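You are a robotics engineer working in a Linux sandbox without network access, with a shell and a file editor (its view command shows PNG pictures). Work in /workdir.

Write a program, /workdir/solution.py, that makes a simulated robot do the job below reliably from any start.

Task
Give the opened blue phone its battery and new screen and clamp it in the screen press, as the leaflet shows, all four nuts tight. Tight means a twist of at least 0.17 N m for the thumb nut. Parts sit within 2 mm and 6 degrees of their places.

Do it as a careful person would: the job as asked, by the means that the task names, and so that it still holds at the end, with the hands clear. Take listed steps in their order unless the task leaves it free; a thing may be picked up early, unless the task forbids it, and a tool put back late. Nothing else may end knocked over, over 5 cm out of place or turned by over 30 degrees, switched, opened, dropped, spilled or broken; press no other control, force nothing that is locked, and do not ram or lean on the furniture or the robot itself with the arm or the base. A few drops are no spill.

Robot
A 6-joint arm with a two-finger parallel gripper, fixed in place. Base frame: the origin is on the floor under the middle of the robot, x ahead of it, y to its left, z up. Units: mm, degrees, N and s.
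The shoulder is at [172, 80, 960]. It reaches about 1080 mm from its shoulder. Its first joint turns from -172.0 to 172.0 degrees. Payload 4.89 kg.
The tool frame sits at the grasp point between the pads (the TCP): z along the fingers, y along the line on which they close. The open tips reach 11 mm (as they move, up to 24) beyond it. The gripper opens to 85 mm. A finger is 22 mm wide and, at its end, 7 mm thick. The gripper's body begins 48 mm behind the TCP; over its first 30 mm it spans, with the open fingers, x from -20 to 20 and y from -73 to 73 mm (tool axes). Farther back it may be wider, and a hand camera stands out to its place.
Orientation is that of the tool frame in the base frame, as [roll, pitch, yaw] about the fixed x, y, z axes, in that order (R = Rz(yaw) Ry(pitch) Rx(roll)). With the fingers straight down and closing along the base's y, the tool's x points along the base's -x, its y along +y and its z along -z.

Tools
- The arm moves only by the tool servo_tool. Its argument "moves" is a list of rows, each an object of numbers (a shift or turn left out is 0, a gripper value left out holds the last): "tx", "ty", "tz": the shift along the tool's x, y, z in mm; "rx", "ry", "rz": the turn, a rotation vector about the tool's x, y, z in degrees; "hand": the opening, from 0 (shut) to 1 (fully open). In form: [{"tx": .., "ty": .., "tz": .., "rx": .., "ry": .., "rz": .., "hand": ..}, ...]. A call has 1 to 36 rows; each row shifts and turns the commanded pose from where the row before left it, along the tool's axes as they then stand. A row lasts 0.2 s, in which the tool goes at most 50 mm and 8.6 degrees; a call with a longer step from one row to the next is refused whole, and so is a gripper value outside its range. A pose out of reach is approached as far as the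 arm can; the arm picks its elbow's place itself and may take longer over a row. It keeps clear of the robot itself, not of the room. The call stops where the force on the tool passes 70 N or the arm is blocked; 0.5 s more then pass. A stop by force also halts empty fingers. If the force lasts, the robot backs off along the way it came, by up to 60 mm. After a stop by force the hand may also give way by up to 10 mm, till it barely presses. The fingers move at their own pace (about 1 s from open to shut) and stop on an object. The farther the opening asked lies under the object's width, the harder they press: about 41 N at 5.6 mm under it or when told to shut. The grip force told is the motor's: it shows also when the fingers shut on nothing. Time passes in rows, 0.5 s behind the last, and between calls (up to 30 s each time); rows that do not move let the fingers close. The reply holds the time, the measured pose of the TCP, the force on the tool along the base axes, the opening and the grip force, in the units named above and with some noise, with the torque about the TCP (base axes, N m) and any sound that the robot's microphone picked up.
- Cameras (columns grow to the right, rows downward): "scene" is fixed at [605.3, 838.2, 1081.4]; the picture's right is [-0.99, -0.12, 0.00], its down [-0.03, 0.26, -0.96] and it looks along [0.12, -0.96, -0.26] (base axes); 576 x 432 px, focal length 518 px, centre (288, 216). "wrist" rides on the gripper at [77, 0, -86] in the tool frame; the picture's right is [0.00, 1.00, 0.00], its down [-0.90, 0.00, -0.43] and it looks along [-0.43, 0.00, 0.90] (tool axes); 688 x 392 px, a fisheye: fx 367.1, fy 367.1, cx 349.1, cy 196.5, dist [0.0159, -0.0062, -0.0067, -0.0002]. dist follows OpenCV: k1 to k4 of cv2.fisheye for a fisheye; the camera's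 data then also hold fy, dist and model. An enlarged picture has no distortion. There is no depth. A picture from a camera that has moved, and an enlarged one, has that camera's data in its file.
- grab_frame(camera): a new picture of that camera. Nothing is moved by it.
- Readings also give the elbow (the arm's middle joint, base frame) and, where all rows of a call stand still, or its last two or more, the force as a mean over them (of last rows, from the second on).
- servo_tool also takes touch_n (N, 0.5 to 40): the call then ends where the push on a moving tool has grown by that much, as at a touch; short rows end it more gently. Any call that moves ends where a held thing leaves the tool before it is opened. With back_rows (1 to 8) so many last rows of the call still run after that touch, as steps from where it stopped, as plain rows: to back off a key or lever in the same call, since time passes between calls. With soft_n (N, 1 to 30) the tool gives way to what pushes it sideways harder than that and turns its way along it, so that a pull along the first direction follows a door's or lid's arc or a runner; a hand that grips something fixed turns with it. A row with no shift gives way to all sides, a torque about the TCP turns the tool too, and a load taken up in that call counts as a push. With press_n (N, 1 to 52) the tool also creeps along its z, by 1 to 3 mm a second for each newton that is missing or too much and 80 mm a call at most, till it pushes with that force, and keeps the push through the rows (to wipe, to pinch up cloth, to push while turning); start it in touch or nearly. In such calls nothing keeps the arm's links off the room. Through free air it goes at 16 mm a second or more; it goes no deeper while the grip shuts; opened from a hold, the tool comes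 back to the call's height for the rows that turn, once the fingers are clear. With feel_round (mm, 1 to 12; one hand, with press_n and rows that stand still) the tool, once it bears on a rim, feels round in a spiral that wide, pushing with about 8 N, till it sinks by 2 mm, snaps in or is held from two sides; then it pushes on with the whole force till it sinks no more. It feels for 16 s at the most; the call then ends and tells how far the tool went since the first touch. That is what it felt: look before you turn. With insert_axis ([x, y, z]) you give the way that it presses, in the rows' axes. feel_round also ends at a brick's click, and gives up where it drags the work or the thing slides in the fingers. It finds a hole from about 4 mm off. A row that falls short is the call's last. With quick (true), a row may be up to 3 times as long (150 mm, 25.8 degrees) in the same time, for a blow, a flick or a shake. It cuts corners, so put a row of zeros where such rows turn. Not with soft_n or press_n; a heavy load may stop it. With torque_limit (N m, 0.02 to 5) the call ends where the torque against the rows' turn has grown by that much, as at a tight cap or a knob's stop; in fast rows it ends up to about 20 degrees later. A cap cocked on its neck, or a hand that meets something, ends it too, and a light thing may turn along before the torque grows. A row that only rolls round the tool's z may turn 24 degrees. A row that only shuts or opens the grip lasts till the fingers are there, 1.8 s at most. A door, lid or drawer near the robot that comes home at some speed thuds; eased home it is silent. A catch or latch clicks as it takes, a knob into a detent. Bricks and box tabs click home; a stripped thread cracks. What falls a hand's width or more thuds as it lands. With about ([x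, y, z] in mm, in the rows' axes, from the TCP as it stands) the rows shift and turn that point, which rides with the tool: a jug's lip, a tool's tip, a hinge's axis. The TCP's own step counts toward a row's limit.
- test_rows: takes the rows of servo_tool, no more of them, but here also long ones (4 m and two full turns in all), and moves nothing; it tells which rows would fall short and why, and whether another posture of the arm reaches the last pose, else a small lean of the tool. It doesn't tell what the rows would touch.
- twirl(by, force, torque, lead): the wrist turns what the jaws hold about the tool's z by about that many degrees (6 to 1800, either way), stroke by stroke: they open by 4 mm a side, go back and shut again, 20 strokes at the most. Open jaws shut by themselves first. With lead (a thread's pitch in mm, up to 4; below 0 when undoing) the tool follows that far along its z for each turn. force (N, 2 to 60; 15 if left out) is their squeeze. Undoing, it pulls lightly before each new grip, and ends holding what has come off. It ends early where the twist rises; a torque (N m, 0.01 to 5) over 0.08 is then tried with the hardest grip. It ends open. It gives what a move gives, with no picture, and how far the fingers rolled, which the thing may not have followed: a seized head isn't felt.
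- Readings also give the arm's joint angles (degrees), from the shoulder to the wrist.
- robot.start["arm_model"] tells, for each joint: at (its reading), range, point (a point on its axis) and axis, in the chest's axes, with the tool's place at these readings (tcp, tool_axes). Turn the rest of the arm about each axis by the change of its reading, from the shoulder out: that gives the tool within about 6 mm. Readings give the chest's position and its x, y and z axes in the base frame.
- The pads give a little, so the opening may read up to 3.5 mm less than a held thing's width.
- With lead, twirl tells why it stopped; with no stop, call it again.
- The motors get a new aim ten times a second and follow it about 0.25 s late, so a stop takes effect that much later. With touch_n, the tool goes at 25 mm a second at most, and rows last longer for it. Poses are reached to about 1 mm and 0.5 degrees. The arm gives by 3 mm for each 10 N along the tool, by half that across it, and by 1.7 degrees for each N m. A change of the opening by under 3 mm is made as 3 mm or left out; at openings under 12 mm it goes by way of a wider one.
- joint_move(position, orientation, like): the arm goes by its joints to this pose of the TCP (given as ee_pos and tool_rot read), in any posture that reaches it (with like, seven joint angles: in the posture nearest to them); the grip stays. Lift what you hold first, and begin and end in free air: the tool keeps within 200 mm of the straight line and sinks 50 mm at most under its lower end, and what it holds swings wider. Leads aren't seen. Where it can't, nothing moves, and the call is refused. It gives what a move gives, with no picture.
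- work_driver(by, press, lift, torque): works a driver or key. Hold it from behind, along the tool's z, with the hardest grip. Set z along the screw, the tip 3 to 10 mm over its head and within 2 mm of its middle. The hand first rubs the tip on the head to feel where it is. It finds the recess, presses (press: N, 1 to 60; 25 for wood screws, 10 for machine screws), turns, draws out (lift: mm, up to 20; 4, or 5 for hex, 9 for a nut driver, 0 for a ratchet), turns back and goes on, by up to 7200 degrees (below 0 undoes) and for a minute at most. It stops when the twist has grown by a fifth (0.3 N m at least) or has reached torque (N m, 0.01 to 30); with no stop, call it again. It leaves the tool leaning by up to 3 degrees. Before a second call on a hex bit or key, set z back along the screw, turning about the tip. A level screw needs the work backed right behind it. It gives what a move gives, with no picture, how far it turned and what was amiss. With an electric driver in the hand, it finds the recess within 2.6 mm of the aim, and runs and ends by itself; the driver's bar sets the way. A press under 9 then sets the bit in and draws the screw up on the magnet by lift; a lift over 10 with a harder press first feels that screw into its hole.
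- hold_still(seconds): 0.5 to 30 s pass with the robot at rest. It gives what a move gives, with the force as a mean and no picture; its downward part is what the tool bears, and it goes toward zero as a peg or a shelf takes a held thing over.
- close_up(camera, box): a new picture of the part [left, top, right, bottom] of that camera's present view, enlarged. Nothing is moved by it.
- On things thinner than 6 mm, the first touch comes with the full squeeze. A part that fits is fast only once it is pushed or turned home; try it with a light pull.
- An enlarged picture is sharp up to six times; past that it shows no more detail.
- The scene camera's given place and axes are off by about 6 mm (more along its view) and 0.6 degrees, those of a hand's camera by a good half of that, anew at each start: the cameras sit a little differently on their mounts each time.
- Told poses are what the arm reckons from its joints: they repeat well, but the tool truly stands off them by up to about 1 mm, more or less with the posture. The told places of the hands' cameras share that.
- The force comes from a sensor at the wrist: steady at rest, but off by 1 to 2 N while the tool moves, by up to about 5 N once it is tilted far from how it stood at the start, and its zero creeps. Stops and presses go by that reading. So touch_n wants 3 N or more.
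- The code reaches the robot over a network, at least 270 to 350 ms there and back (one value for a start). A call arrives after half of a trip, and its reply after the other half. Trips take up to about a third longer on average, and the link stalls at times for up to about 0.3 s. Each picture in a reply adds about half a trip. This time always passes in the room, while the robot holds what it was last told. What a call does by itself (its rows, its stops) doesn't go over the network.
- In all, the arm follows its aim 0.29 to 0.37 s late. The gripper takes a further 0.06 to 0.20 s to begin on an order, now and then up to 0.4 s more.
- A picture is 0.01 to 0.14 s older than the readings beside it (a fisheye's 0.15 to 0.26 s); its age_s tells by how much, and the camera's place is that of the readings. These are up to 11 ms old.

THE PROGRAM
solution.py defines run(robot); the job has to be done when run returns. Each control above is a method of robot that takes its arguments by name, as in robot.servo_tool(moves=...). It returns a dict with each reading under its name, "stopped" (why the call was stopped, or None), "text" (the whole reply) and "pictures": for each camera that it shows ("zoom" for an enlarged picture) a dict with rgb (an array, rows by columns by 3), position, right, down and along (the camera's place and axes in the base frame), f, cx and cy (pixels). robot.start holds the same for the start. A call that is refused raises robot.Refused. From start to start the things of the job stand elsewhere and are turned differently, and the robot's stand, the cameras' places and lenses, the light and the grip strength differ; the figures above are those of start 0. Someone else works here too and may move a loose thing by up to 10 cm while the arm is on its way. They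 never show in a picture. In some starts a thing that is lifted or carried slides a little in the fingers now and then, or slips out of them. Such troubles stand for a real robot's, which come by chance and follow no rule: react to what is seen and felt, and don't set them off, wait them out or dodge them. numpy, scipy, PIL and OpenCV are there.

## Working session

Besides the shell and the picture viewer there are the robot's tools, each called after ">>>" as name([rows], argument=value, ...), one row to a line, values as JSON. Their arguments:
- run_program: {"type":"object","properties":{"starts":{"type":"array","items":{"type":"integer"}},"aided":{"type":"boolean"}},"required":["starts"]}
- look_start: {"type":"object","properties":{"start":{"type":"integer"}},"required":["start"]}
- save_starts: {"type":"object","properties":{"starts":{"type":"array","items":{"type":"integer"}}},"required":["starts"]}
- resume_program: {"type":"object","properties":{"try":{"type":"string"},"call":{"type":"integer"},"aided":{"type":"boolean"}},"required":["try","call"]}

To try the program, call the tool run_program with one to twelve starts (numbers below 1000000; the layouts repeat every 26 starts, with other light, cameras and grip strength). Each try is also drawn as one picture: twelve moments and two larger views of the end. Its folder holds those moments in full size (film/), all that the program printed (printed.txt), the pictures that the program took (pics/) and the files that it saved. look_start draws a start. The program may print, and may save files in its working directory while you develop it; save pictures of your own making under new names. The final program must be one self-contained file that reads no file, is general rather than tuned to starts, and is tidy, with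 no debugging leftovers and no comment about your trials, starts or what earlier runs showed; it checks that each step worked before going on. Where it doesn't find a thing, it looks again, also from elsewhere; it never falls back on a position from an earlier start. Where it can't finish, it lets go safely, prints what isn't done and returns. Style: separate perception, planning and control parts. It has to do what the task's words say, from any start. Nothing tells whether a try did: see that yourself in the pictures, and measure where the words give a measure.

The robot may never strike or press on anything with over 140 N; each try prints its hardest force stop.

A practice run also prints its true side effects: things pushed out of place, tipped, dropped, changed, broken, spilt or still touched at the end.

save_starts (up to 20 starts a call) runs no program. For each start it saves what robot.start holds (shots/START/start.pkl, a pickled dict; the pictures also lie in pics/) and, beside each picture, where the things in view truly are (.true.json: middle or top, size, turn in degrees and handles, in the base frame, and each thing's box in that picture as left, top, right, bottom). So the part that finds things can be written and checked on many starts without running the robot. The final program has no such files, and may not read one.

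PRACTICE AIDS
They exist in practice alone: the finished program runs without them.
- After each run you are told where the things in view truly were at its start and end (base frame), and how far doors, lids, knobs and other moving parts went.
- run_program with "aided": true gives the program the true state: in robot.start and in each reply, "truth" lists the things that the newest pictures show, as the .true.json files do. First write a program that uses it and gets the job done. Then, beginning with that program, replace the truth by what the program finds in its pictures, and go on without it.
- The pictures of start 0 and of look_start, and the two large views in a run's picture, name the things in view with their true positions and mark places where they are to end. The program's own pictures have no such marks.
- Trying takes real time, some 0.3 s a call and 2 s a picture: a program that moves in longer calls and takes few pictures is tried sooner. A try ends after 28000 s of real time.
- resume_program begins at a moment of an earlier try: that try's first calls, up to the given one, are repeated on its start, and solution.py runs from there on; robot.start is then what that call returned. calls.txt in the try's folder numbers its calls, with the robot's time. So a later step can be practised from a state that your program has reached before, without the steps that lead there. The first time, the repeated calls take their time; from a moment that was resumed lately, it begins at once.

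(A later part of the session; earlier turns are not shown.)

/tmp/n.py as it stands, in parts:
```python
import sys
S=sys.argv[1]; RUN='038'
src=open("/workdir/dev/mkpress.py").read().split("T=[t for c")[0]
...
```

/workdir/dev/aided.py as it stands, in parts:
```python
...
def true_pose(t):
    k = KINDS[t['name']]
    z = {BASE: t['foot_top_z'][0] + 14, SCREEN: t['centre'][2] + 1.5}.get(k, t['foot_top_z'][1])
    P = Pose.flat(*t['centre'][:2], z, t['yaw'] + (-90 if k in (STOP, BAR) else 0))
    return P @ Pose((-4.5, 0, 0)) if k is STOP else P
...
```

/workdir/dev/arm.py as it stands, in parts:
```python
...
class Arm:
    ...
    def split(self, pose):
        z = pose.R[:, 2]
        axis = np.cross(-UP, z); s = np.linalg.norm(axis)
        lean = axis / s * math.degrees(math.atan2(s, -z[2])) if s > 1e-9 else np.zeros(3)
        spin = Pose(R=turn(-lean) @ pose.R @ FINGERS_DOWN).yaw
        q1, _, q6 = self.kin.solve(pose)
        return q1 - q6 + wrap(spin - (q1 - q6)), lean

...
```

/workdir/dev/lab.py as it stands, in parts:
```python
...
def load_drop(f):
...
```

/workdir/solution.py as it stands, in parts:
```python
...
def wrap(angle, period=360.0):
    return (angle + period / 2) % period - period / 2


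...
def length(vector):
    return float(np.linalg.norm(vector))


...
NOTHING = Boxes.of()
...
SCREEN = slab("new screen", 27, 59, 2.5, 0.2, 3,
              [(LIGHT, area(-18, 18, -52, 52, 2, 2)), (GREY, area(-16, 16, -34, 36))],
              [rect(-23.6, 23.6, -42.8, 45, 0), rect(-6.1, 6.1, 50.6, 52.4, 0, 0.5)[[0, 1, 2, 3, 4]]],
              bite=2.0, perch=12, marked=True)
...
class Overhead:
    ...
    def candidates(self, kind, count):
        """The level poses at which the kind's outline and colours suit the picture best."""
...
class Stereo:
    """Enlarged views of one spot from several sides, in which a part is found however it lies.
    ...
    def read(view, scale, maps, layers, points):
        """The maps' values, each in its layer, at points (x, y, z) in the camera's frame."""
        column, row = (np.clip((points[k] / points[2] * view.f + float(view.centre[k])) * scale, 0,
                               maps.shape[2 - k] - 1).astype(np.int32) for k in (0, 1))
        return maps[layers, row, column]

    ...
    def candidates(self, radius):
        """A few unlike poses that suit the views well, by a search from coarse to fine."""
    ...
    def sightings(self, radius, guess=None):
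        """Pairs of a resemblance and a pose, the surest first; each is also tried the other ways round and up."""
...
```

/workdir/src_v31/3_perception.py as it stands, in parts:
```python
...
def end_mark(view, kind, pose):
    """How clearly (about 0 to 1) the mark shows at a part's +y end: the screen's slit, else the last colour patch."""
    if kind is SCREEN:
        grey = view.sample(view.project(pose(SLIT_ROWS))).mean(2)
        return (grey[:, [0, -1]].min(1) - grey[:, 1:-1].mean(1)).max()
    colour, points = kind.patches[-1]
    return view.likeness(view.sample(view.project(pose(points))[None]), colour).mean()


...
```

```bash
cd /workdir; python3 - <<'E'
f='src/3_perception.py'; s=open(f).read(); a="    if kind is SCREEN:\n        grey"; assert s.count(a)==1
open(f,'w').write(s.replace(a,"    if kind.name == SCREEN.name:\n        grey"))
E
cat > /tmp/t5.py <<'E'
exec(open('/workdir/dev/lab.py').read())
cv2.setNumThreads(1)
F=[f for f in sorted(glob.glob('/workdir/runs/*/drop*.pkl')) if pickle.load(open(f,'rb'))['kind'] in ('new screen','flat battery','opened phone')]
real=is_backwards
for f in F[int(sys.argv[1])::2]:
    d=load_drop(f); k=d['k']; p=true_pose(d['true'][0])
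    st=Stereo(d['views'][:3],k,np.r_[d['spot'][:2],762],742,NOTHING,NOTHING)
    c=st.candidates(60); st.candidates=lambda r:c; out=[]
    for fn in (lambda *a:False, real):
        is_backwards=fn; S=st.sightings(60); out.append(f"{S[0][0]:.2f} tilt {S[0][1].tilt:.0f} dyaw {wrap(S[0][1].yaw-p.yaw):.0f} d {length((S[0][1].p-p.p)[:2]):.1f}")
    print(d['name'],k.name,' | '.join(out),flush=True)
E
(OMP_NUM_THREADS=1 timeout 200 python3 /tmp/t5.py 0 & OMP_NUM_THREADS=1 timeout 200 python3 /tmp/t5.py 1; wait); ./build.sh; rm -r src_v31; cp -r src src_v31; cp solution.py solution_v31.py; md5sum solution.py
```

```text
0:09 new screen 1.00 tilt 5 dyaw 0 d 0.9 | 1.00 tilt 5 dyaw 0 d 0.9
0:04 flat battery 0.92 tilt 0 dyaw -0 d 1.0 | 0.92 tilt 0 dyaw -0 d 1.0
1:04 opened phone 0.87 tilt 15 dyaw 0 d 1.5 | 0.87 tilt 15 dyaw 0 d 1.5
1:06 new screen 0.91 tilt 20 dyaw -0 d 0.4 | 0.91 tilt 20 dyaw -0 d 0.4
11:01 new screen 0.94 tilt 0 dyaw -0 d 0.5 | 0.94 tilt 0 dyaw -0 d 0.5
1:08 flat battery 0.87 tilt 9 dyaw 1 d 0.7 | 0.87 tilt 9 dyaw 1 d 0.7
11:08 flat battery 0.80 tilt 28 dyaw -0 d 0.8 | 0.80 tilt 28 dyaw -0 d 0.8
11:12 opened phone 0.96 tilt 45 dyaw -0 d 3.5 | 0.96 tilt 45 dyaw -0 d 3.5
4:07 flat battery 0.88 tilt 18 dyaw 0 d 0.5 | 0.88 tilt 18 dyaw 0 d 0.5
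4:10 new screen 1.03 tilt 5 dyaw 1 d 0.5 | 1.03 tilt 5 dyaw 1 d 0.5
4:12 opened phone 0.76 tilt 0 dyaw 0 d 0.4 | 0.76 tilt 0 dyaw 0 d 0.4
5:00 new screen 0.49 tilt 62 dyaw -1 d 0.5 | 0.49 tilt 62 dyaw -1 d 0.5
5:01 opened phone 0.49 tilt 63 dyaw -2 d 7.2 | 0.49 tilt 63 dyaw -2 d 7.2
5:08 flat battery 0.30 tilt 79 dyaw -83 d 87.0 | 0.30 tilt 79 dyaw -83 d 87.0
6:00 opened phone 0.80 tilt 4 dyaw -0 d 0.8 | 0.80 tilt 4 dyaw -0 d 0.8
6:01 new screen 1.04 tilt 20 dyaw -0 d 0.9 | 1.04 tilt 20 dyaw -0 d 0.9
6:10 flat battery 0.94 tilt 0 dyaw -0 d 0.7 | 0.94 tilt 0 dyaw -0 d 0.7
2311 solution.py
845d517722ec071bc71cc3dc75d2947f  solution.py
```

>>> run_program(starts=[83,102,103,104,105,106,107,108,109,110,111])

```text
start 83: the program ran to its end; ended at 1255 s after 604 calls; force stops 0; side effects: none; picture: runs/041_start83/film.png
truly, at the start (base frame, mm): press base middle [816.0, -100.0, 775.0], turned -91.0 degrees; end stop middle [622.0, -301.0, 757.0], turned 54.0 degrees; end stop middle [819.0, -435.0, 757.0], turned -16.0 degrees; thick pad middle [876.0, 21.0, 746.0], turned -83.0 degrees; top pad middle [627.0, -75.0, 746.0], turned -9.0 degrees; opened phone middle [835.0, 122.0, 746.0], turned -84.0 degrees; flat battery middle [640.0, 217.0, 756.0], turned -76.0 degrees; new screen middle [660.0, 134.0, 755.0], turned -76.0 degrees; press plate middle [903.0, 226.0, 746.0], turned -105.0 degrees; clamp bar middle [650.0, -202.0, 747.0], turned -33.0 degrees; clamp bar middle [919.0, -415.0, 747.0], turned -65.0 degrees; thumb nut middle [825.0, -303.0, 749.0], turned -138.0 degrees; thumb nut middle [700.0, -272.0, 749.0], turned -35.0 degrees; thumb nut middle [820.0, -231.0, 749.0], turned 47.0 degrees; thumb nut middle [824.0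, -360.0, 749.0], turned 148.0 degrees; zoom lens middle [640.0, -604.0, 789.0], turned -90.0 degrees
truly, at the end (base frame, mm): press base middle [816.0, -100.0, 775.0], turned -91.0 degrees; end stop middle [751.0, -99.0, 771.0], turned 89.0 degrees; end stop middle [881.0, -101.0, 771.0], turned -91.0 degrees; thick pad middle [817.0, -100.0, 760.0], turned -91.0 degrees; top pad middle [816.0, -100.0, 777.0], turned 89.0 degrees; opened phone middle [817.0, -100.0, 768.0], turned -91.0 degrees; press plate middle [816.0, -100.0, 785.0], turned -91.0 degrees; clamp bar middle [847.0, -101.0, 794.0], turned -91.0 degrees; clamp bar middle [784.0, -100.0, 794.0], turned -91.0 degrees; thumb nut middle [849.0, -55.0, 806.0], turned -151.0 degrees; thumb nut middle [847.0, -145.0, 806.0], turned -45.0 degrees; thumb nut middle [785.0, -54.0, 806.0], turned 0.0 degrees; thumb nut middle [783.0, -144.0, 806.0], turned 111.0 degrees; leaflet middle [1109.0, -92.0, 875.0], turned -100.0 degrees; parts board middle [651.0, 171.0, 748.0], turned -76.0 degrees
The phone is clamped in the press, with at least 0.23 N m on each nut.

start 102: the program ran to its end; ended at 2576 s after 1442 calls; force stops 0; side effects: none; picture: runs/041_start102/film.png
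truly, at the start (base frame, mm): press base middle [837.0, -189.0, 775.0], turned -88.0 degrees; end stop middle [958.0, -301.0, 757.0], turned 9.0 degrees; end stop middle [791.0, -335.0, 757.0], turned -163.0 degrees; thick pad middle [880.0, -77.0, 746.0], turned -90.0 degrees; top pad middle [655.0, -134.0, 746.0], turned -114.0 degrees; opened phone middle [874.0, 0.0, 746.0], turned 88.0 degrees; flat battery middle [690.0, 99.0, 756.0], turned -82.0 degrees; new screen middle [702.0, 14.0, 755.0], turned -82.0 degrees; press plate middle [953.0, 122.0, 746.0], turned -108.0 degrees; clamp bar middle [751.0, -450.0, 747.0], turned 128.0 degrees; clamp bar middle [873.0, -446.0, 747.0], turned -29.0 degrees; thumb nut middle [860.0, -365.0, 749.0], turned 29.0 degrees; thumb nut middle [702.0, -300.0, 749.0], turned 56.0 degrees; thumb nut middle [753.0, -547.0, 748.0], turned 134.0 degrees; thumb nut middle [635.0, -433.0, 749.0], turned -167.0 degrees; parts board middle [696.0, 51.0, 748.0], turned -82.0 degrees
truly, at the end (base frame, mm): press base middle [837.0, -188.0, 775.0], turned -88.0 degrees; end stop middle [901.0, -186.0, 771.0], turned -88.0 degrees; end stop middle [771.0, -191.0, 771.0], turned 92.0 degrees; thick pad middle [837.0, -188.0, 760.0], turned -88.0 degrees; top pad middle [837.0, -188.0, 777.0], turned -88.0 degrees; opened phone middle [836.0, -189.0, 768.0], turned -88.0 degrees; press plate middle [836.0, -188.0, 785.0], turned -88.0 degrees; clamp bar middle [868.0, -187.0, 794.0], turned 92.0 degrees; clamp bar middle [805.0, -189.0, 794.0], turned -88.0 degrees; thumb nut middle [867.0, -142.0, 806.0], turned -24.0 degrees; thumb nut middle [870.0, -232.0, 806.0], turned 9.0 degrees; thumb nut middle [806.0, -235.0,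 806.0], turned 163.0 degrees; thumb nut middle [803.0, -145.0, 806.0], turned 176.0 degrees; leaflet middle [1153.0, -182.0, 875.0], turned -96.0 degrees; parts board middle [696.0, 51.0, 748.0], turned -82.0 degrees
Looking again because the part slipped out of the fingers.
Looking again because the part slipped out of the fingers.
Looking again because the part slipped out of the fingers.
Looking again because the thumb nut is no longer under the hand.
The phone is clamped in the press, with at least 0.20 N m on each nut.

start 103: the program ran to its end; ended at 1426 s after 701 calls; force stops 0; side effects: none; picture: runs/041_start103/film.png
truly, at the start (base frame, mm): press base middle [841.0, -48.0, 775.0], turned -98.0 degrees; end stop middle [643.0, -116.0, 757.0], turned -179.0 degrees; end stop middle [813.0, -274.0, 757.0], turned -90.0 degrees; thick pad middle [880.0, 73.0, 746.0], turned -90.0 degrees; top pad middle [732.0, 92.0, 746.0], turned -90.0 degrees; opened phone middle [958.0, 160.0, 746.0], turned -82.0 degrees; flat battery middle [688.0, 277.0, 756.0], turned -89.0 degrees; new screen middle [689.0, 191.0, 755.0], turned -89.0 degrees; press plate middle [931.0, 255.0, 746.0], turned -92.0 degrees; clamp bar middle [733.0, -377.0, 747.0], turned 139.0 degrees; clamp bar middle [1015.0, -137.0, 747.0], turned -67.0 degrees; thumb nut middle [930.0, -168.0, 749.0], turned 130.0 degrees; thumb nut middle [625.0, 50.0, 749.0], turned 152.0 degrees; thumb nut middle [870.0, -293.0, 749.0], turned 1.0 degrees; thumb nut middle [739.0, -165.0, 749.0], turned 122.0 degrees
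truly, at the end (base frame, mm): press base middle [841.0, -48.0, 775.0], turned -98.0 degrees; end stop middle [776.0, -39.0, 771.0], turned 82.0 degrees; end stop middle [905.0, -57.0, 771.0], turned -98.0 degrees; thick pad middle [841.0, -48.0, 760.0], turned -98.0 degrees; top pad middle [841.0, -48.0, 777.0], turned -98.0 degrees; opened phone middle [841.0, -48.0, 768.0], turned -99.0 degrees; press plate middle [840.0, -48.0, 785.0], turned -98.0 degrees; clamp bar middle [872.0, -53.0, 794.0], turned 82.0 degrees; clamp bar middle [809.0, -44.0, 794.0], turned -98.0 degrees; thumb nut middle [803.0, -88.0, 806.0], turned 87.0 degrees; thumb nut middle [866.0, -97.0, 806.0], turned 101.0 degrees; thumb nut middle [879.0, -8.0, 806.0], turned -25.0 degrees; thumb nut middle [816.0, 1.0, 806.0], turned 101.0 degrees; leaflet middle [1173.0, -110.0, 875.0], turned -85.0 degrees; parts board middle [689.0, 229.0, 748.0], turned -89.0 degrees
The phone is clamped in the press, with at least 0.24 N m on each nut.

start 104: the program ran to its end; ended at 2466 s after 1404 calls; force stops 0; side effects: none; picture: runs/041_start104/film.png
truly, at the start (base frame, mm): press base middle [818.0, -50.0, 775.0], turned -95.0 degrees; end stop middle [840.0, -169.0, 757.0], turned 169.0 degrees; end stop middle [926.0, -177.0, 757.0], turned -101.0 degrees; thick pad middle [873.0, 68.0, 746.0], turned 86.0 degrees; top pad middle [683.0, 99.0, 746.0], turned -101.0 degrees; opened phone middle [907.0, 158.0, 746.0], turned -94.0 degrees; flat battery middle [682.0, 290.0, 756.0], turned -91.0 degrees; new screen middle [680.0, 204.0, 755.0], turned -91.0 degrees; press plate middle [889.0, 268.0, 746.0], turned -129.0 degrees; clamp bar middle [841.0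, -306.0, 747.0], turned -65.0 degrees; clamp bar middle [907.0, -288.0, 747.0], turned 103.0 degrees; thumb nut middle [629.0, -313.0, 749.0], turned 128.0 degrees; thumb nut middle [731.0, -285.0, 749.0], turned 32.0 degrees; thumb nut middle [687.0, -125.0, 749.0], turned 155.0 degrees; thumb nut middle [749.0, -213.0, 749.0], turned -145.0 degrees; parts board middle [681.0, 242.0, 748.0], turned -91.0 degrees
truly, at the end (base frame, mm): press base middle [818.0, -50.0, 775.0], turned -95.0 degrees; end stop middle [753.0, -45.0, 771.0], turned 85.0 degrees; end stop middle [883.0, -56.0, 771.0], turned -95.0 degrees; thick pad middle [817.0, -50.0, 760.0], turned 85.0 degrees; top pad middle [818.0, -51.0, 777.0], turned -95.0 degrees; opened phone middle [818.0, -50.0, 768.0], turned -95.0 degrees; press plate middle [818.0, -51.0, 785.0], turned -95.0 degrees; clamp bar middle [850.0, -54.0, 794.0], turned -94.0 degrees; clamp bar middle [786.0, -48.0, 794.0], turned 85.0 degrees; thumb nut middle [790.0, -2.0, 806.0], turned 111.0 degrees; thumb nut middle [782.0, -92.0, 806.0], turned 16.0 degrees; thumb nut middle [846.0, -98.0, 806.0], turned 106.0 degrees; thumb nut middle [853.0, -8.0, 806.0], turned -168.0 degrees; leaflet middle [1130.0, -9.0, 875.0], turned -90.0 degrees; parts board middle [681.0, 242.0, 748.0], turned -91.0 degrees
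Looking again because the clamp bar is no longer under the hand.
The phone is clamped in the press, with at least 0.18 N m on each nut.

start 105: the program ran to its end; ended at 1418 s after 665 calls; force stops 0; side effects: none; picture: runs/041_start105/film.png
truly, at the start (base frame, mm): press base middle [746.0, -205.0, 775.0], turned -83.0 degrees; end stop middle [728.0, -537.0, 757.0], turned -69.0 degrees; end stop middle [720.0, -358.0, 757.0], turned 74.0 degrees; thick pad middle [762.0, -80.0, 746.0], turned -87.0 degrees; top pad middle [560.0, -65.0, 746.0], turned -94.0 degrees; opened phone middle [755.0, 22.0, 746.0], turned -89.0 degrees; flat battery middle [590.0, 140.0, 756.0], turned -85.0 degrees; new screen middle [598.0, 55.0, 755.0], turned -85.0 degrees; press plate middle [802.0, 116.0, 746.0], turned -105.0 degrees; clamp bar middle [634.0, -543.0, 747.0], turned 24.0 degrees; clamp bar middle [821.0, -443.0, 747.0], turned -168.0 degrees; thumb nut middle [660.0, -55.0, 749.0], turned 136.0 degrees; thumb nut middle [597.0, -415.0, 749.0], turned -60.0 degrees; thumb nut middle [550.0, -298.0, 749.0], turned -88.0 degrees; thumb nut middle [529.0, -351.0, 749.0], turned -53.0 degrees
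truly, at the end (base frame, mm): press base middle [746.0, -205.0, 775.0], turned -83.0 degrees; end stop middle [811.0, -197.0, 771.0], turned -84.0 degrees; end stop middle [682.0, -212.0, 771.0], turned 96.0 degrees; thick pad middle [747.0, -205.0, 760.0], turned -84.0 degrees; top pad middle [747.0, -204.0, 777.0], turned -84.0 degrees; opened phone middle [747.0, -205.0, 768.0], turned -84.0 degrees; press plate middle [746.0, -205.0, 785.0], turned -84.0 degrees; clamp bar middle [778.0, -201.0, 794.0], turned -84.0 degrees; clamp bar middle [715.0, -208.0, 794.0], turned 97.0 degrees; thumb nut middle [773.0, -156.0, 806.0], turned 96.0 degrees; thumb nut middle [720.0, -253.0, 806.0], turned -100.0 degrees; thumb nut middle [783.0, -246.0, 806.0], turned -122.0 degrees; thumb nut middle [710.0, -164.0, 806.0], turned -50.0 degrees; leaflet middle [1005.0, -127.0, 875.0], turned -86.0 degrees; parts board middle [595.0, 93.0, 748.0], turned -85.0 degrees
Looking again because the part slipped out of the fingers.
The phone is clamped in the press, with at least 0.25 N m on each nut.

start 106: the program ran to its end; ended at 2337 s after 1348 calls; force stops 0; side effects: none; picture: runs/041_start106/film.png
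truly, at the start (base frame, mm): press base middle [783.0, -90.0, 775.0], turned -89.0 degrees; end stop middle [852.0, -385.0, 757.0], turned -170.0 degrees; end stop middle [1050.0, -275.0, 757.0], turned -102.0 degrees; thick pad middle [847.0, 59.0, 746.0], turned -97.0 degrees; top pad middle [617.0, -120.0, 746.0], turned -13.0 degrees; opened phone middle [826.0, 161.0, 746.0], turned -89.0 degrees; flat battery middle [644.0, 290.0, 756.0], turned -89.0 degrees; new screen middle [645.0, 204.0, 755.0], turned -89.0 degrees; press plate middle [857.0, 270.0, 746.0], turned 127.0 degrees; clamp bar middle [706.0, -264.0, 747.0], turned 80.0 degrees; clamp bar middle [954.0, -291.0, 747.0], turned 169.0 degrees; thumb nut middle [576.0, -217.0, 749.0], turned -24.0 degrees; thumb nut middle [864.0, -312.0, 749.0], turned 80.0 degrees; thumb nut middle [690.0, 91.0, 749.0], turned -93.0 degrees; thumb nut middle [811.0, -210.0, 749.0], turned -62.0 degrees; zoom lens middle [640.0, -554.0, 789.0], turned -90.0 degrees
truly, at the end (base frame, mm): press base middle [783.0, -90.0, 775.0], turned -89.0 degrees; end stop middle [717.0, -90.0, 771.0], turned 91.0 degrees; end stop middle [848.0, -88.0, 771.0], turned -90.0 degrees; thick pad middle [782.0, -89.0, 760.0], turned -90.0 degrees; top pad middle [783.0, -89.0, 777.0], turned 91.0 degrees; opened phone middle [783.0, -89.0, 768.0], turned -90.0 degrees; press plate middle [783.0, -89.0, 785.0], turned 91.0 degrees; clamp bar middle [814.0, -89.0, 794.0], turned 91.0 degrees; clamp bar middle [750.0, -90.0, 794.0], turned 91.0 degrees; thumb nut middle [815.0, -134.0, 806.0], turned -43.0 degrees; thumb nut middle [751.0, -135.0, 806.0], turned 29.0 degrees; thumb nut middle [750.0, -45.0, 806.0], turned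 -136.0 degrees; thumb nut middle [814.0, -44.0, 806.0], turned -103.0 degrees; leaflet middle [1091.0, 31.0, 875.0], turned -84.0 degrees; parts board middle [645.0, 242.0, 748.0], turned -89.0 degrees
The phone is clamped in the press, with at least 0.18 N m on each nut.

start 107: the program ran to its end; ended at 1266 s after 608 calls; force stops 0; side effects: none; picture: runs/041_start107/film.png
truly, at the start (base frame, mm): press base middle [819.0, 96.0, 775.0], turned -78.0 degrees; end stop middle [640.0, 99.0, 757.0], turned -11.0 degrees; end stop middle [803.0, -185.0, 757.0], turned 115.0 degrees; thick pad middle [816.0, 223.0, 746.0], turned -90.0 degrees; top pad middle [629.0, 182.0, 746.0], turned -87.0 degrees; opened phone middle [815.0, 303.0, 746.0], turned 94.0 degrees; flat battery middle [653.0, 430.0, 756.0], turned -90.0 degrees; new screen middle [653.0, 344.0, 755.0], turned -90.0 degrees; press plate middle [827.0, 437.0, 746.0], turned 75.0 degrees; clamp bar middle [645.0, 29.0, 747.0], turned -26.0 degrees; clamp bar middle [886.0, -54.0, 747.0], turned -11.0 degrees; thumb nut middle [769.0, -72.0, 749.0], turned 129.0 degrees; thumb nut middle [899.0, -127.0, 749.0], turned 124.0 degrees; thumb nut middle [699.0, -99.0, 749.0], turned 143.0 degrees; thumb nut middle [910.0, -204.0, 749.0], turned -25.0 degrees
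truly, at the end (base frame, mm): press base middle [819.0, 96.0, 775.0], turned -78.0 degrees; end stop middle [755.0, 83.0, 771.0], turned 102.0 degrees; end stop middle [883.0, 109.0, 771.0], turned -78.0 degrees; thick pad middle [820.0, 96.0, 760.0], turned -79.0 degrees; top pad middle [819.0, 96.0, 777.0], turned -79.0 degrees; opened phone middle [819.0, 96.0, 768.0], turned -79.0 degrees; press plate middle [819.0, 96.0, 785.0], turned 102.0 degrees; clamp bar middle [850.0, 102.0, 794.0], turned -79.0 degrees; clamp bar middle [788.0, 89.0, 794.0], turned -78.0 degrees; thumb nut middle [779.0, 134.0, 806.0], turned 102.0 degrees; thumb nut middle [842.0, 146.0, 806.0], turned 89.0 degrees; thumb nut middle [860.0, 58.0, 806.0], turned 110.0 degrees; thumb nut middle [797.0, 45.0, 806.0], turned -52.0 degrees; leaflet middle [1111.0, 26.0, 875.0], turned -94.0 degrees; parts board middle [653.0, 382.0, 748.0], turned -90.0 degrees
The phone is clamped in the press, with at least 0.26 N m on each nut.

start 108: the program ran to its end; ended at 2014 s after 1144 calls; force stops 0; side effects: none; picture: runs/041_start108/film.png
truly, at the start (base frame, mm): press base middle [656.0, -58.0, 775.0], turned 80.0 degrees; end stop middle [820.0, -43.0, 757.0], turned 96.0 degrees; end stop middle [548.0, -192.0, 757.0], turned 78.0 degrees; thick pad middle [836.0, 71.0, 746.0], turned -94.0 degrees; top pad middle [573.0, 71.0, 746.0], turned -88.0 degrees; opened phone middle [840.0, 169.0, 746.0], turned 81.0 degrees; flat battery middle [625.0, 261.0, 756.0], turned -72.0 degrees; new screen middle [651.0, 179.0, 755.0], turned -72.0 degrees; press plate middle [927.0, 269.0, 746.0], turned 76.0 degrees; clamp bar middle [617.0, -257.0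, 747.0], turned -113.0 degrees; clamp bar middle [540.0, -313.0, 747.0], turned 80.0 degrees; thumb nut middle [772.0, -174.0, 749.0], turned 154.0 degrees; thumb nut middle [781.0, -315.0, 749.0], turned 129.0 degrees; thumb nut middle [701.0, -266.0, 749.0], turned 8.0 degrees; thumb nut middle [508.0, -106.0, 749.0], turned -169.0 degrees; parts board middle [640.0, 215.0, 748.0], turned -72.0 degrees
truly, at the end (base frame, mm): press base middle [655.0, -58.0, 775.0], turned 80.0 degrees; end stop middle [592.0, -46.0, 771.0], turned 80.0 degrees; end stop middle [720.0, -69.0, 771.0], turned -100.0 degrees; thick pad middle [655.0, -58.0, 760.0], turned -101.0 degrees; top pad middle [656.0, -58.0, 777.0], turned -100.0 degrees; opened phone middle [656.0, -57.0, 768.0], turned 80.0 degrees; press plate middle [655.0, -57.0, 785.0], turned 80.0 degrees; clamp bar middle [687.0, -64.0, 794.0], turned -101.0 degrees; clamp bar middle [624.0, -52.0, 794.0], turned 79.0 degrees; thumb nut middle [616.0, -96.0, 806.0], turned 84.0 degrees; thumb nut middle [695.0, -19.0, 806.0], turned 107.0 degrees; thumb nut middle [679.0, -108.0, 806.0], turned -24.0 degrees; thumb nut middle [632.0, -8.0, 806.0], turned 167.0 degrees; parts board middle [640.0, 215.0, 748.0], turned -72.0 degrees; leaflet middle [1076.0, -74.0, 875.0], turned -84.0 degrees
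The phone is clamped in the press, with at least 0.19 N m on each nut.

start 109: the program ran to its end; ended at 1920 s after 1067 calls; force stops 0; side effects: none; picture: runs/041_start109/film.png
truly, at the start (base frame, mm): press base middle [816.0, -100.0, 775.0], turned -91.0 degrees; end stop middle [622.0, -301.0, 757.0], turned 54.0 degrees; end stop middle [819.0, -435.0, 757.0], turned -16.0 degrees; thick pad middle [876.0, 21.0, 746.0], turned -83.0 degrees; top pad middle [627.0, -75.0, 746.0], turned -9.0 degrees; opened phone middle [835.0, 122.0, 746.0], turned -84.0 degrees; flat battery middle [640.0, 217.0, 756.0], turned -76.0 degrees; new screen middle [660.0, 134.0, 755.0], turned -76.0 degrees; press plate middle [903.0, 226.0, 746.0], turned -105.0 degrees; clamp bar middle [650.0, -202.0, 747.0], turned -33.0 degrees; clamp bar middle [919.0, -415.0, 747.0], turned -65.0 degrees; thumb nut middle [825.0, -303.0, 749.0], turned -138.0 degrees; thumb nut middle [700.0, -272.0, 749.0], turned -35.0 degrees; thumb nut middle [820.0, -231.0, 749.0], turned 47.0 degrees; thumb nut middle [824.0, -360.0, 749.0], turned 148.0 degrees; parts board middle [651.0, 171.0, 748.0], turned -76.0 degrees
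truly, at the end (base frame, mm): press base middle [816.0, -100.0, 775.0], turned -91.0 degrees; end stop middle [751.0, -98.0, 771.0], turned 89.0 degrees; end stop middle [881.0, -101.0, 771.0], turned -91.0 degrees; thick pad middle [816.0, -100.0, 760.0], turned -91.0 degrees; top pad middle [816.0, -99.0, 777.0], turned 89.0 degrees; opened phone middle [816.0, -99.0, 768.0], turned -91.0 degrees; press plate middle [815.0, -99.0, 785.0], turned -91.0 degrees; clamp bar middle [847.0, -101.0, 794.0], turned -91.0 degrees; clamp bar middle [783.0, -99.0, 794.0], turned -91.0 degrees; thumb nut middle [849.0, -56.0, 806.0], turned -153.0 degrees; thumb nut middle [847.0, -145.0, 806.0], turned -51.0 degrees; thumb nut middle [785.0, -54.0, 806.0], turned -3.0 degrees; thumb nut middle [783.0, -144.0, 806.0], turned 101.0 degrees; leaflet middle [1109.0, -92.0, 875.0], turned -100.0 degrees; parts board middle [651.0, 171.0, 748.0], turned -76.0 degrees
Looking again because the end stop is no longer under the hand.
The phone is clamped in the press, with at least 0.25 N m on each nut.

start 110: the program ran to its end; ended at 2308 s after 964 calls; force stops 0; side effects: none; picture: runs/041_start110/film.png
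truly, at the start (base frame, mm): press base middle [851.0, -138.0, 775.0], turned 89.0 degrees; end stop middle [820.0, -363.0, 757.0], turned -95.0 degrees; end stop middle [906.0, -278.0, 757.0], turned -72.0 degrees; thick pad middle [959.0, -10.0, 746.0], turned 117.0 degrees; top pad middle [803.0, 12.0, 746.0], turned -80.0 degrees; opened phone middle [960.0, 104.0, 746.0], turned -78.0 degrees; flat battery middle [747.0, 212.0, 756.0], turned -81.0 degrees; new screen middle [760.0, 127.0, 755.0], turned -81.0 degrees; press plate middle [934.0, 223.0, 746.0], turned 127.0 degrees; clamp bar middle [986.0, -217.0, 747.0], turned 87.0 degrees; clamp bar middle [1017.0, -434.0, 747.0], turned 71.0 degrees; thumb nut middle [883.0, -348.0, 749.0], turned -73.0 degrees; thumb nut middle [693.0, -207.0, 749.0], turned 69.0 degrees; thumb nut middle [731.0, -366.0, 749.0], turned 68.0 degrees; thumb nut middle [883.0, -423.0, 749.0], turned -141.0 degrees; parts board middle [754.0, 164.0, 748.0], turned -81.0 degrees
truly, at the end (base frame, mm): press base middle [849.0, -142.0, 775.0], turned 87.0 degrees; end stop middle [914.0, -146.0, 771.0], turned -93.0 degrees; end stop middle [784.0, -139.0, 771.0], turned 87.0 degrees; thick pad middle [849.0, -142.0, 760.0], turned 87.0 degrees; top pad middle [849.0, -142.0, 777.0], turned 87.0 degrees; opened phone middle [849.0, -142.0, 768.0], turned 87.0 degrees; press plate middle [849.0, -142.0, 785.0], turned 87.0 degrees; clamp bar middle [818.0, -141.0, 794.0], turned -93.0 degrees; clamp bar middle [880.0, -144.0, 794.0], turned 87.0 degrees; thumb nut middle [883.0, -99.0, 806.0], turned -84.0 degrees; thumb nut middle [879.0, -189.0, 806.0], turned 179.0 degrees; thumb nut middle [815.0, -185.0, 806.0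], turned 52.0 degrees; thumb nut middle [819.0, -96.0, 806.0], turned -7.0 degrees; leaflet middle [1184.0, -95.0, 875.0], turned -90.0 degrees; parts board middle [754.0, 164.0, 748.0], turned -81.0 degrees
Looking again because the part slipped out of the fingers.
Looking again because the part slipped out of the fingers.
Looking again because the part slipped out of the fingers.
Looking again because the part slipped out of the fingers.
The phone is clamped in the press, with at least 0.26 N m on each nut.

start 111: the program ran to its end; ended at 1214 s after 607 calls; force stops 0; side effects: none; picture: runs/041_start111/film.png
truly, at the start (base frame, mm): press base middle [552.0, -548.0, 775.0], turned -136.0 degrees; end stop middle [663.0, -640.0, 757.0], turned 176.0 degrees; end stop middle [375.0, -839.0, 757.0], turned -47.0 degrees; thick pad middle [674.0, -497.0, 746.0], turned -145.0 degrees; top pad middle [547.0, -378.0, 746.0], turned -134.0 degrees; opened phone middle [765.0, -436.0, 746.0], turned -136.0 degrees; flat battery middle [683.0, -226.0, 756.0], turned -119.0 degrees; new screen middle [642.0, -301.0, 755.0], turned -119.0 degrees; press plate middle [848.0, -372.0, 746.0], turned -150.0 degrees; clamp bar middle [396.0, -443.0, 747.0], turned 7.0 degrees; clamp bar middle [306.0, -557.0, 747.0], turned -145.0 degrees; thumb nut middle [402.0, -642.0, 749.0], turned 162.0 degrees; thumb nut middle [551.0, -707.0, 749.0], turned -101.0 degrees; thumb nut middle [358.0, -716.0, 749.0], turned -80.0 degrees; thumb nut middle [467.0, -684.0, 749.0], turned 34.0 degrees; parts board middle [660.0, -268.0, 748.0], turned -119.0 degrees
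truly, at the end (base frame, mm): press base middle [552.0, -548.0, 775.0], turned -136.0 degrees; end stop middle [507.0, -502.0, 771.0], turned 44.0 degrees; end stop middle [598.0, -595.0, 771.0], turned -136.0 degrees; thick pad middle [553.0, -548.0, 760.0], turned -136.0 degrees; top pad middle [552.0, -548.0, 777.0], turned -136.0 degrees; opened phone middle [553.0, -548.0, 768.0], turned -136.0 degrees; press plate middle [552.0, -548.0, 785.0], turned -136.0 degrees; clamp bar middle [574.0, -571.0, 794.0], turned -136.0 degrees; clamp bar middle [530.0, -526.0, 794.0], turned -136.0 degrees; thumb nut middle [542.0, -602.0, 806.0], turned 141.0 degrees; thumb nut middle [498.0, -556.0, 806.0], turned -123.0 degrees; thumb nut middle [562.0, -494.0, 806.0], turned -117.0 degrees; thumb nut middle [607.0, -540.0, 806.0], turned -4.0 degrees; leaflet middle [833.0, -740.0, 875.0], turned -125.0 degrees; parts board middle [660.0, -268.0, 748.0], turned -119.0 degrees
The phone is clamped in the press, with at least 0.23 N m on each nut.
```

>>> save_starts(starts=[102,103,104,105,106,107,108,109,110,111])

```text
shots/102: start.pkl, pics/000_scene.true.json, pics/000_wrist.true.json
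shots/103: start.pkl, pics/000_scene.true.json, pics/000_wrist.true.json
shots/104: start.pkl, pics/000_scene.true.json, pics/000_wrist.true.json
shots/105: start.pkl, pics/000_scene.true.json, pics/000_wrist.true.json
shots/106: start.pkl, pics/000_scene.true.json, pics/000_wrist.true.json
shots/107: start.pkl, pics/000_scene.true.json, pics/000_wrist.true.json
shots/108: start.pkl, pics/000_scene.true.json, pics/000_wrist.true.json
shots/109: start.pkl, pics/000_scene.true.json, pics/000_wrist.true.json
shots/110: start.pkl, pics/000_scene.true.json, pics/000_wrist.true.json
shots/111: start.pkl, pics/000_scene.true.json, pics/000_wrist.true.json
```

```bash
cd /workdir; md5sum solution.py runs/041_start83/solution.py; sed -i "s/RUN='038'/RUN='041'/" /tmp/n.py; rm -f /tmp/n_*.png; echo 83 102 103 104 105 106 107 108 109 110 111 | tr ' ' '\n' | xargs -P 2 -n1 env OMP_NUM_THREADS=1 python3 /tmp/n.py 2>&1 | sort -s -k1,1n; python3 - <<'E'
import cv2,numpy as np
ims=[cv2.resize(cv2.imread(f'/tmp/n_{s}.png'),None,fx=1.3,fy=1.3) for s in [83,*range(102,112)]]; ims.append(ims[0]*0)
cv2.imwrite('/tmp/n.png',np.vstack([np.hstack(ims[i:i+3]) for i in range(0,12,3)]))
E
```

```text
845d517722ec071bc71cc3dc75d2947f  solution.py
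845d517722ec071bc71cc3dc75d2947f  runs/041_start83/solution.py
83 flat battery 181 [-0.1  0.2  1.7] yaw 0.0 tilt 0.1 q 0.92 r 1.08
83 new screen 210 [-0.1  0.5  0. ] yaw 0.2 tilt 0.0 q 0.85 r 0.94
   83 flat battery vs base [-0.3  0.9  0.6] vs phone [-0.3  0.   0. ] 0.89 0.82
   83 new screen vs base [-0.3  1.1 -0.1] vs phone [-0.5  0.9 -0.3] 0.9 0.6
102 flat battery 189 [ 0.2 -0.4  0.5] yaw -0.2 tilt 0.0 q 0.98 r 1.15
102 new screen 226 [ 0.9 -1.   0. ] yaw 0.1 tilt 0.5 q 0.99 r 1.10
   102 flat battery vs base [ 0.1 -0.4  0.4] vs phone [-0.1  0.   0.1] 0.93 0.9
   102 new screen vs base [ 0.9 -1.1  0.1] vs phone [ 0.4 -0.4 -0.2] 0.93 0.91
103 flat battery 155 [0.3 0.4 0.7] yaw -0.0 tilt 0.1 q 0.97 r 1.14
103 new screen 176 [ 0.1  0.5 -0.4] yaw 0.0 tilt 0.1 q 0.98 r 1.08
   103 flat battery vs base [0.2 0.5 0.4] vs phone [-0.1  0.1  0. ] 0.95 0.91
   103 new screen vs base [ 0.1  0.5 -0.3] vs phone [-0.2 -0.  -0.7] 0.94 0.92
104 flat battery 162 [-0.7  0.9  0.7] yaw 0.0 tilt 0.1 q 0.96 r 1.13
104 new screen 191 [-0.3  1.3 -0.4] yaw -0.0 tilt 0.1 q 0.91 r 1.01
   104 flat battery vs base [-0.5  1.2  0.4] vs phone [0.1 0.2 0. ] 0.95 0.92
   104 new screen vs base [-0.4  1.3 -0.3] vs phone [ 0.1  1.3 -0.7] 0.95 0.93
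105 flat battery 195 [-0.3  0.8  0.1] yaw -0.1 tilt 0.1 q 0.99 r 1.16
105 new screen 231 [ 0.   0.8 -0.3] yaw -0.0 tilt 0.2 q 0.90 r 1.00
   105 flat battery vs base [-0.2  0.9  0.2] vs phone [ 0.1  0.4 -0.1] 0.94 0.94
   105 new screen vs base [ 0.   0.7 -0.3] vs phone [ 0.1  0.9 -0.6] 0.95 0.94
106 flat battery 168 [-0.3 -0.1  1.1] yaw -0.5 tilt 0.1 q 0.95 r 1.12
106 new screen 195 [-0.4  0.  -0.3] yaw 0.1 tilt 0.1 q 0.90 r 1.00
   106 flat battery vs base [-0.5  0.3  0.6] vs phone [-0.1 -0.  -0. ] 0.93 0.88
   106 new screen vs base [-0.4  0.4 -0.3] vs phone [-0.1 -0.1 -0.6] 0.93 0.8
107 flat battery 151 [ 0.1 -0.6  0.6] yaw -0.4 tilt 0.1 q 0.95 r 1.12
107 new screen 185 [ 0.6  0.1 -0.1] yaw -0.3 tilt 0.3 q 0.91 r 1.01
   107 flat battery vs base [0.  0.1 0.3] vs phone [-0.2 -0.  -0.1] 0.94 0.93
   107 new screen vs base [ 0.5  0.4 -0.2] vs phone [ 0.2  0.4 -0.6] 0.93 0.9
108 flat battery 169 [ 0.5 -0.6  0.5] yaw -0.0 tilt 0.2 q 0.98 r 1.15
108 new screen 204 [ 0.2  0.2 -0.2] yaw -0.1 tilt 0.3 q 0.95 r 1.04
   108 flat battery vs base [ 0.4 -0.1  0.2] vs phone [ 0.1  0.2 -0.5] 0.88 0.91
   108 new screen vs base [ 0.2 -0.4 -0.3] vs phone [ 0.1 -0.5 -0.6] 0.93 0.93
109 flat battery 177 [-0.3  0.8  0.8] yaw -0.2 tilt 0.1 q 0.96 r 1.13
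109 new screen 213 [-0.4  0.9 -0.3] yaw 0.1 tilt 0.1 q 0.90 r 1.00
   109 flat battery vs base [-0.3  1.   0.5] vs phone [-0.3  0.1  0. ] 0.94 0.91
   109 new screen vs base [-0.4  1.  -0.2] vs phone [-0.3  0.9 -0.7] 0.94 0.91
110 flat battery 160 [-0.4  0.6  0.2] yaw -0.5 tilt 0.1 q 0.99 r 1.17
110 new screen 194 [-0.4  0.3 -0.4] yaw -0.5 tilt 0.1 q 0.97 r 1.08
   110 flat battery vs base [-0.3  0.5  0.1] vs phone [-0.   0.5 -0.2] 0.92 0.93
   110 new screen vs base [-0.4  0.  -0.4] vs phone [-0.1  0.  -0.7] 0.96 0.95
111 flat battery 163 [0.2 0.8 0.5] yaw 0.2 tilt 0.1 q 0.97 r 1.15
111 new screen 192 [ 0.3  1.  -0.2] yaw -0.0 tilt 0.2 q 0.91 r 1.01
   111 flat battery vs base [-0.1  1.1  0.3] vs phone [-0.1  0.2 -0. ] 0.94 0.92
   111 new screen vs base [ 0.1  1.2 -0.3] vs phone [ 0.   1.2 -0.7] 0.94 0.92
```

View /tmp/n.png

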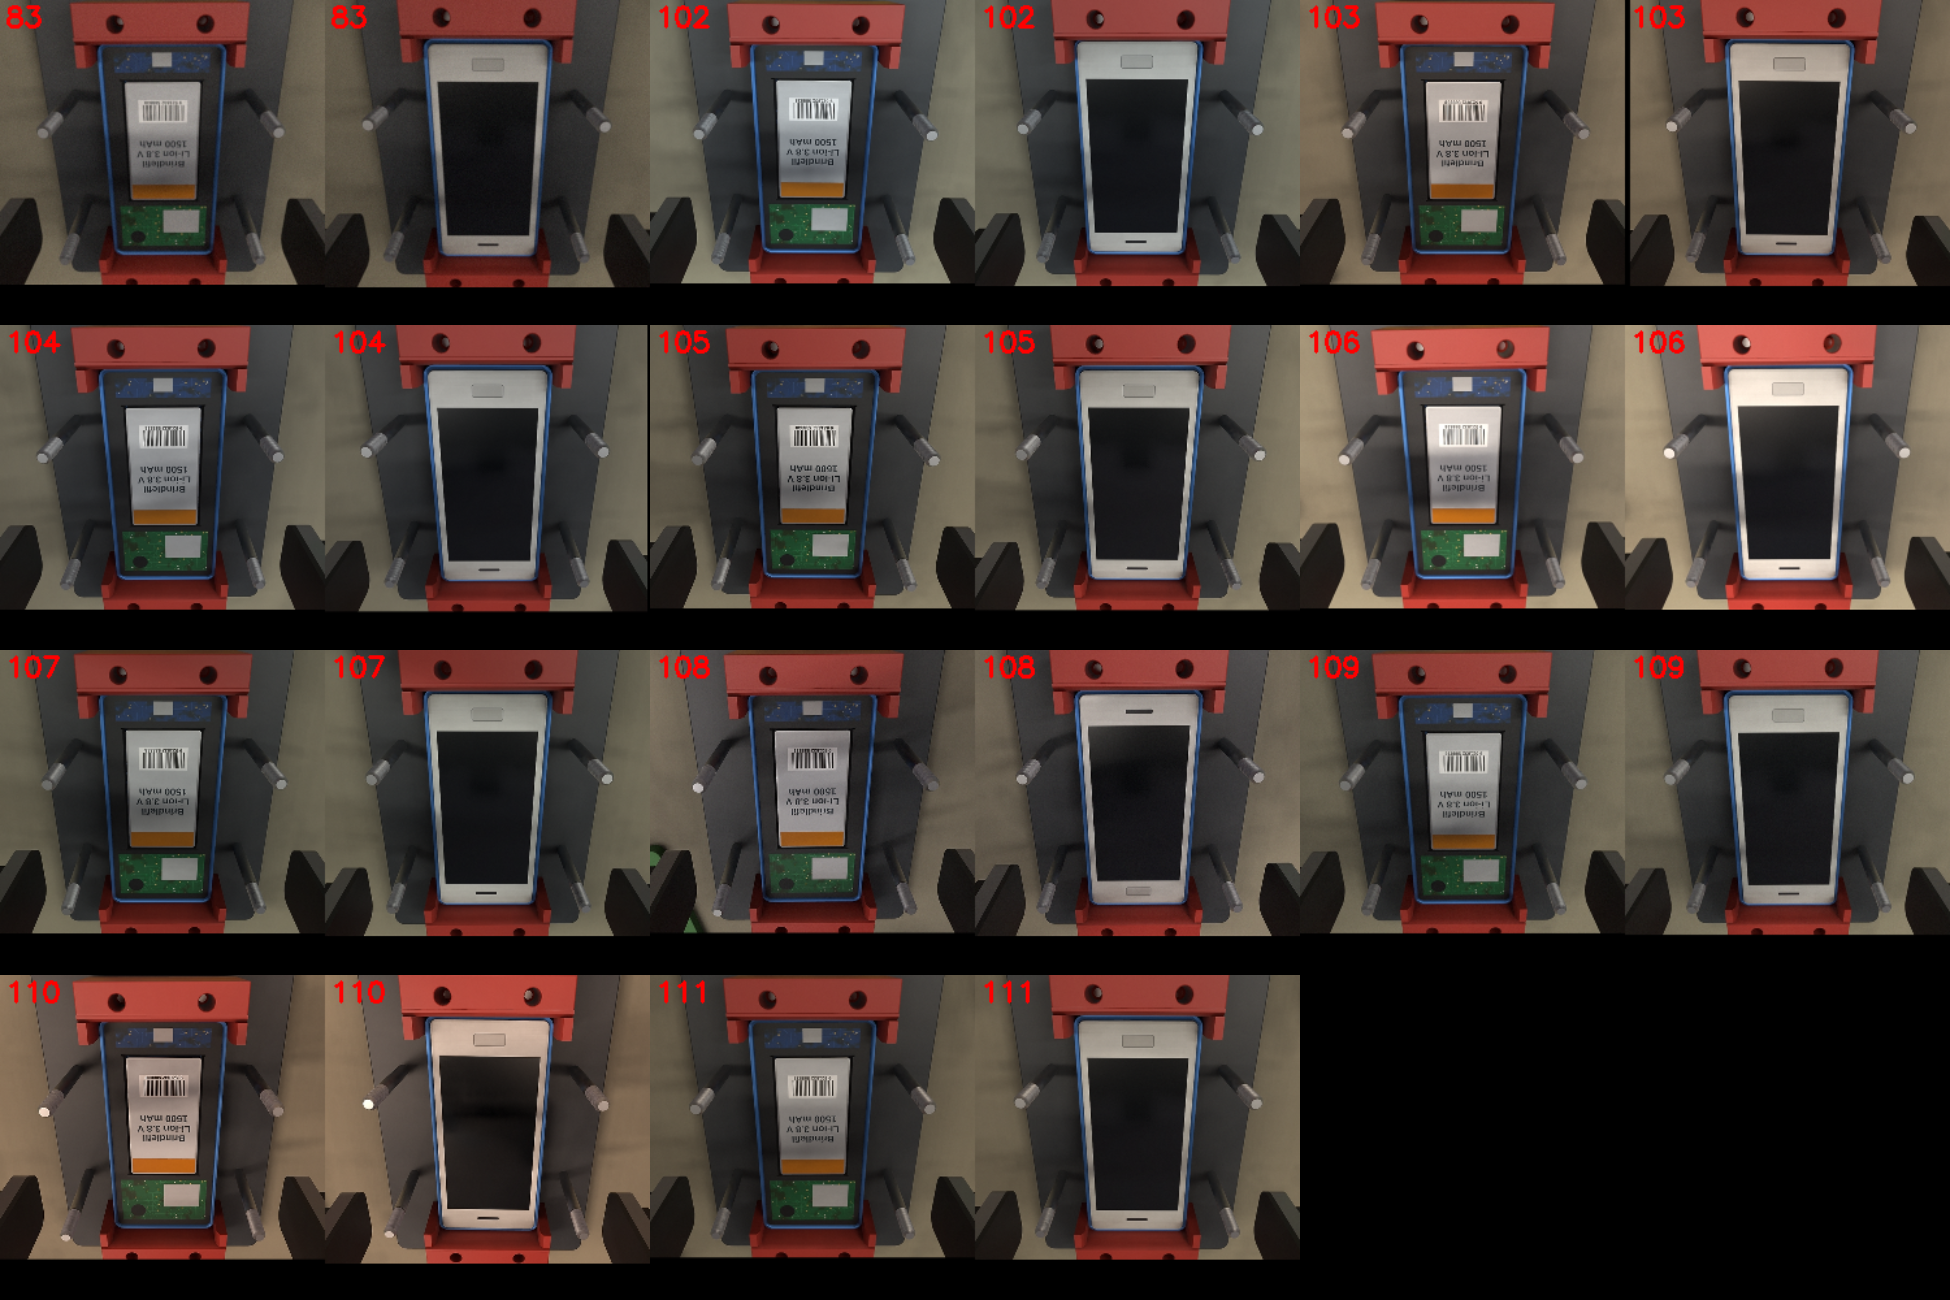

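```bash
cd /workdir; python3 - <<'E'
import cv2,numpy as np,glob
P={83:210,102:226,103:176,104:191,105:231,106:195,107:185,108:204,109:213,110:194,111:192}
def cell(f,t):
    c=cv2.resize(cv2.imread(f),(320,320),interpolation=cv2.INTER_AREA); cv2.putText(c,t,(4,310),0,.8,(0,0,255),2); return c
num=lambda f:int(f.split('/')[-1].split('_')[0])
a=[cell(f'runs/041_start{s}/pics/{n:03d}_zoom.png',str(s)) for s,n in P.items()]; a.append(a[0]*0)
b=[cell(sorted(glob.glob(f'runs/041_start{s}/pics/*_zoom.png'),key=num)[-1],str(s)) for s in P]; b.append(a[0]*0)
ims=a+b
cv2.imwrite('/tmp/n.png',np.vstack([np.hstack(ims[i:i+6]) for i in range(0,24,6)]))
E
cat > /tmp/ends.py <<'E'
import numpy as np
D={83:((816,-100,-91),[(751,-99),(881,-101)],[(817,-100),(816,-100),(817,-100),(816,-100)],[(847,-101),(784,-100)]),
102:((837,-188,-88),[(901,-186),(771,-191)],[(837,-188),(837,-188),(836,-189),(836,-188)],[(868,-187),(805,-189)]),
103:((841,-48,-98.3),[(776,-39),(905,-57)],[(841,-48),(841,-48),(841,-48),(840,-48)],[(872,-53),(809,-44)]),
104:((818,-50,-95),[(753,-45),(883,-56)],[(817,-50),(818,-51),(818,-50),(818,-51)],[(850,-54),(786,-48)]),
105:((746,-205,-83.4),[(811,-197),(682,-212)],[(747,-205),(747,-204),(747,-205),(746,-205)],[(778,-201),(715,-208)]),
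106:((783,-90,-89.3),[(717,-90),(848,-88)],[(782,-89),(783,-89),(783,-89),(783,-89)],[(814,-89),(750,-90)]),
107:((819,96,-78.4),[(755,83),(883,109)],[(820,96),(819,96),(819,96),(819,96)],[(850,102),(788,89)]),
108:((655,-58,80),[(592,-46),(720,-69)],[(655,-58),(656,-58),(656,-57),(655,-57)],[(687,-64),(624,-52)]),
109:((816,-100,-91),[(751,-98),(881,-101)],[(816,-100),(816,-99),(816,-99),(815,-99)],[(847,-101),(783,-99)]),
110:((849,-142,87),[(914,-146),(784,-139)],[(849,-142)]*4,[(818,-141),(880,-144)]),
111:((552,-548,-136),[(507,-502),(598,-595)],[(553,-548),(552,-548),(553,-548),(552,-548)],[(574,-571),(530,-526)])}
for s,(b,st,mid,bars) in D.items():
    c=np.array(b[:2]); a=np.radians(b[2]); u=np.array([-np.sin(a),np.cos(a)])
    off=lambda P,r:max(min(np.linalg.norm(np.array(p)-c-k*r*u) for k in(-1,1)) for p in P)
    print(s,f'stops {off(st,65.05):.1f} stack {off(mid,0):.1f} bars {off(bars,32):.1f}')
E
python3 /tmp/ends.py; grep -c . runs/041_start110/calls.txt; grep -v servo_tool runs/041_start110/calls.txt | grep -v close_up | head -5
```

```text
83 stops 0.1 stack 1.0 bars 1.1
102 stops 1.2 stack 1.4 bars 1.0
103 stops 0.7 stack 1.0 bars 0.8
104 stops 0.7 stack 1.0 bars 1.2
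105 stops 0.8 stack 1.4 bars 1.0
106 stops 1.2 stack 1.4 bars 1.2
107 stops 0.3 stack 1.0 bars 0.7
108 stops 1.3 stack 1.4 bars 0.7
109 stops 0.9 stack 1.4 bars 1.1
110 stops 0.6 stack 0.0 bars 1.2
111 stops 0.8 stack 1.0 bars 1.0
964
3 3.8 s grab_frame
20 49.4 s grab_frame
22 52.9 s grab_frame
24 56.4 s grab_frame
26 59.4 s grab_frame
```

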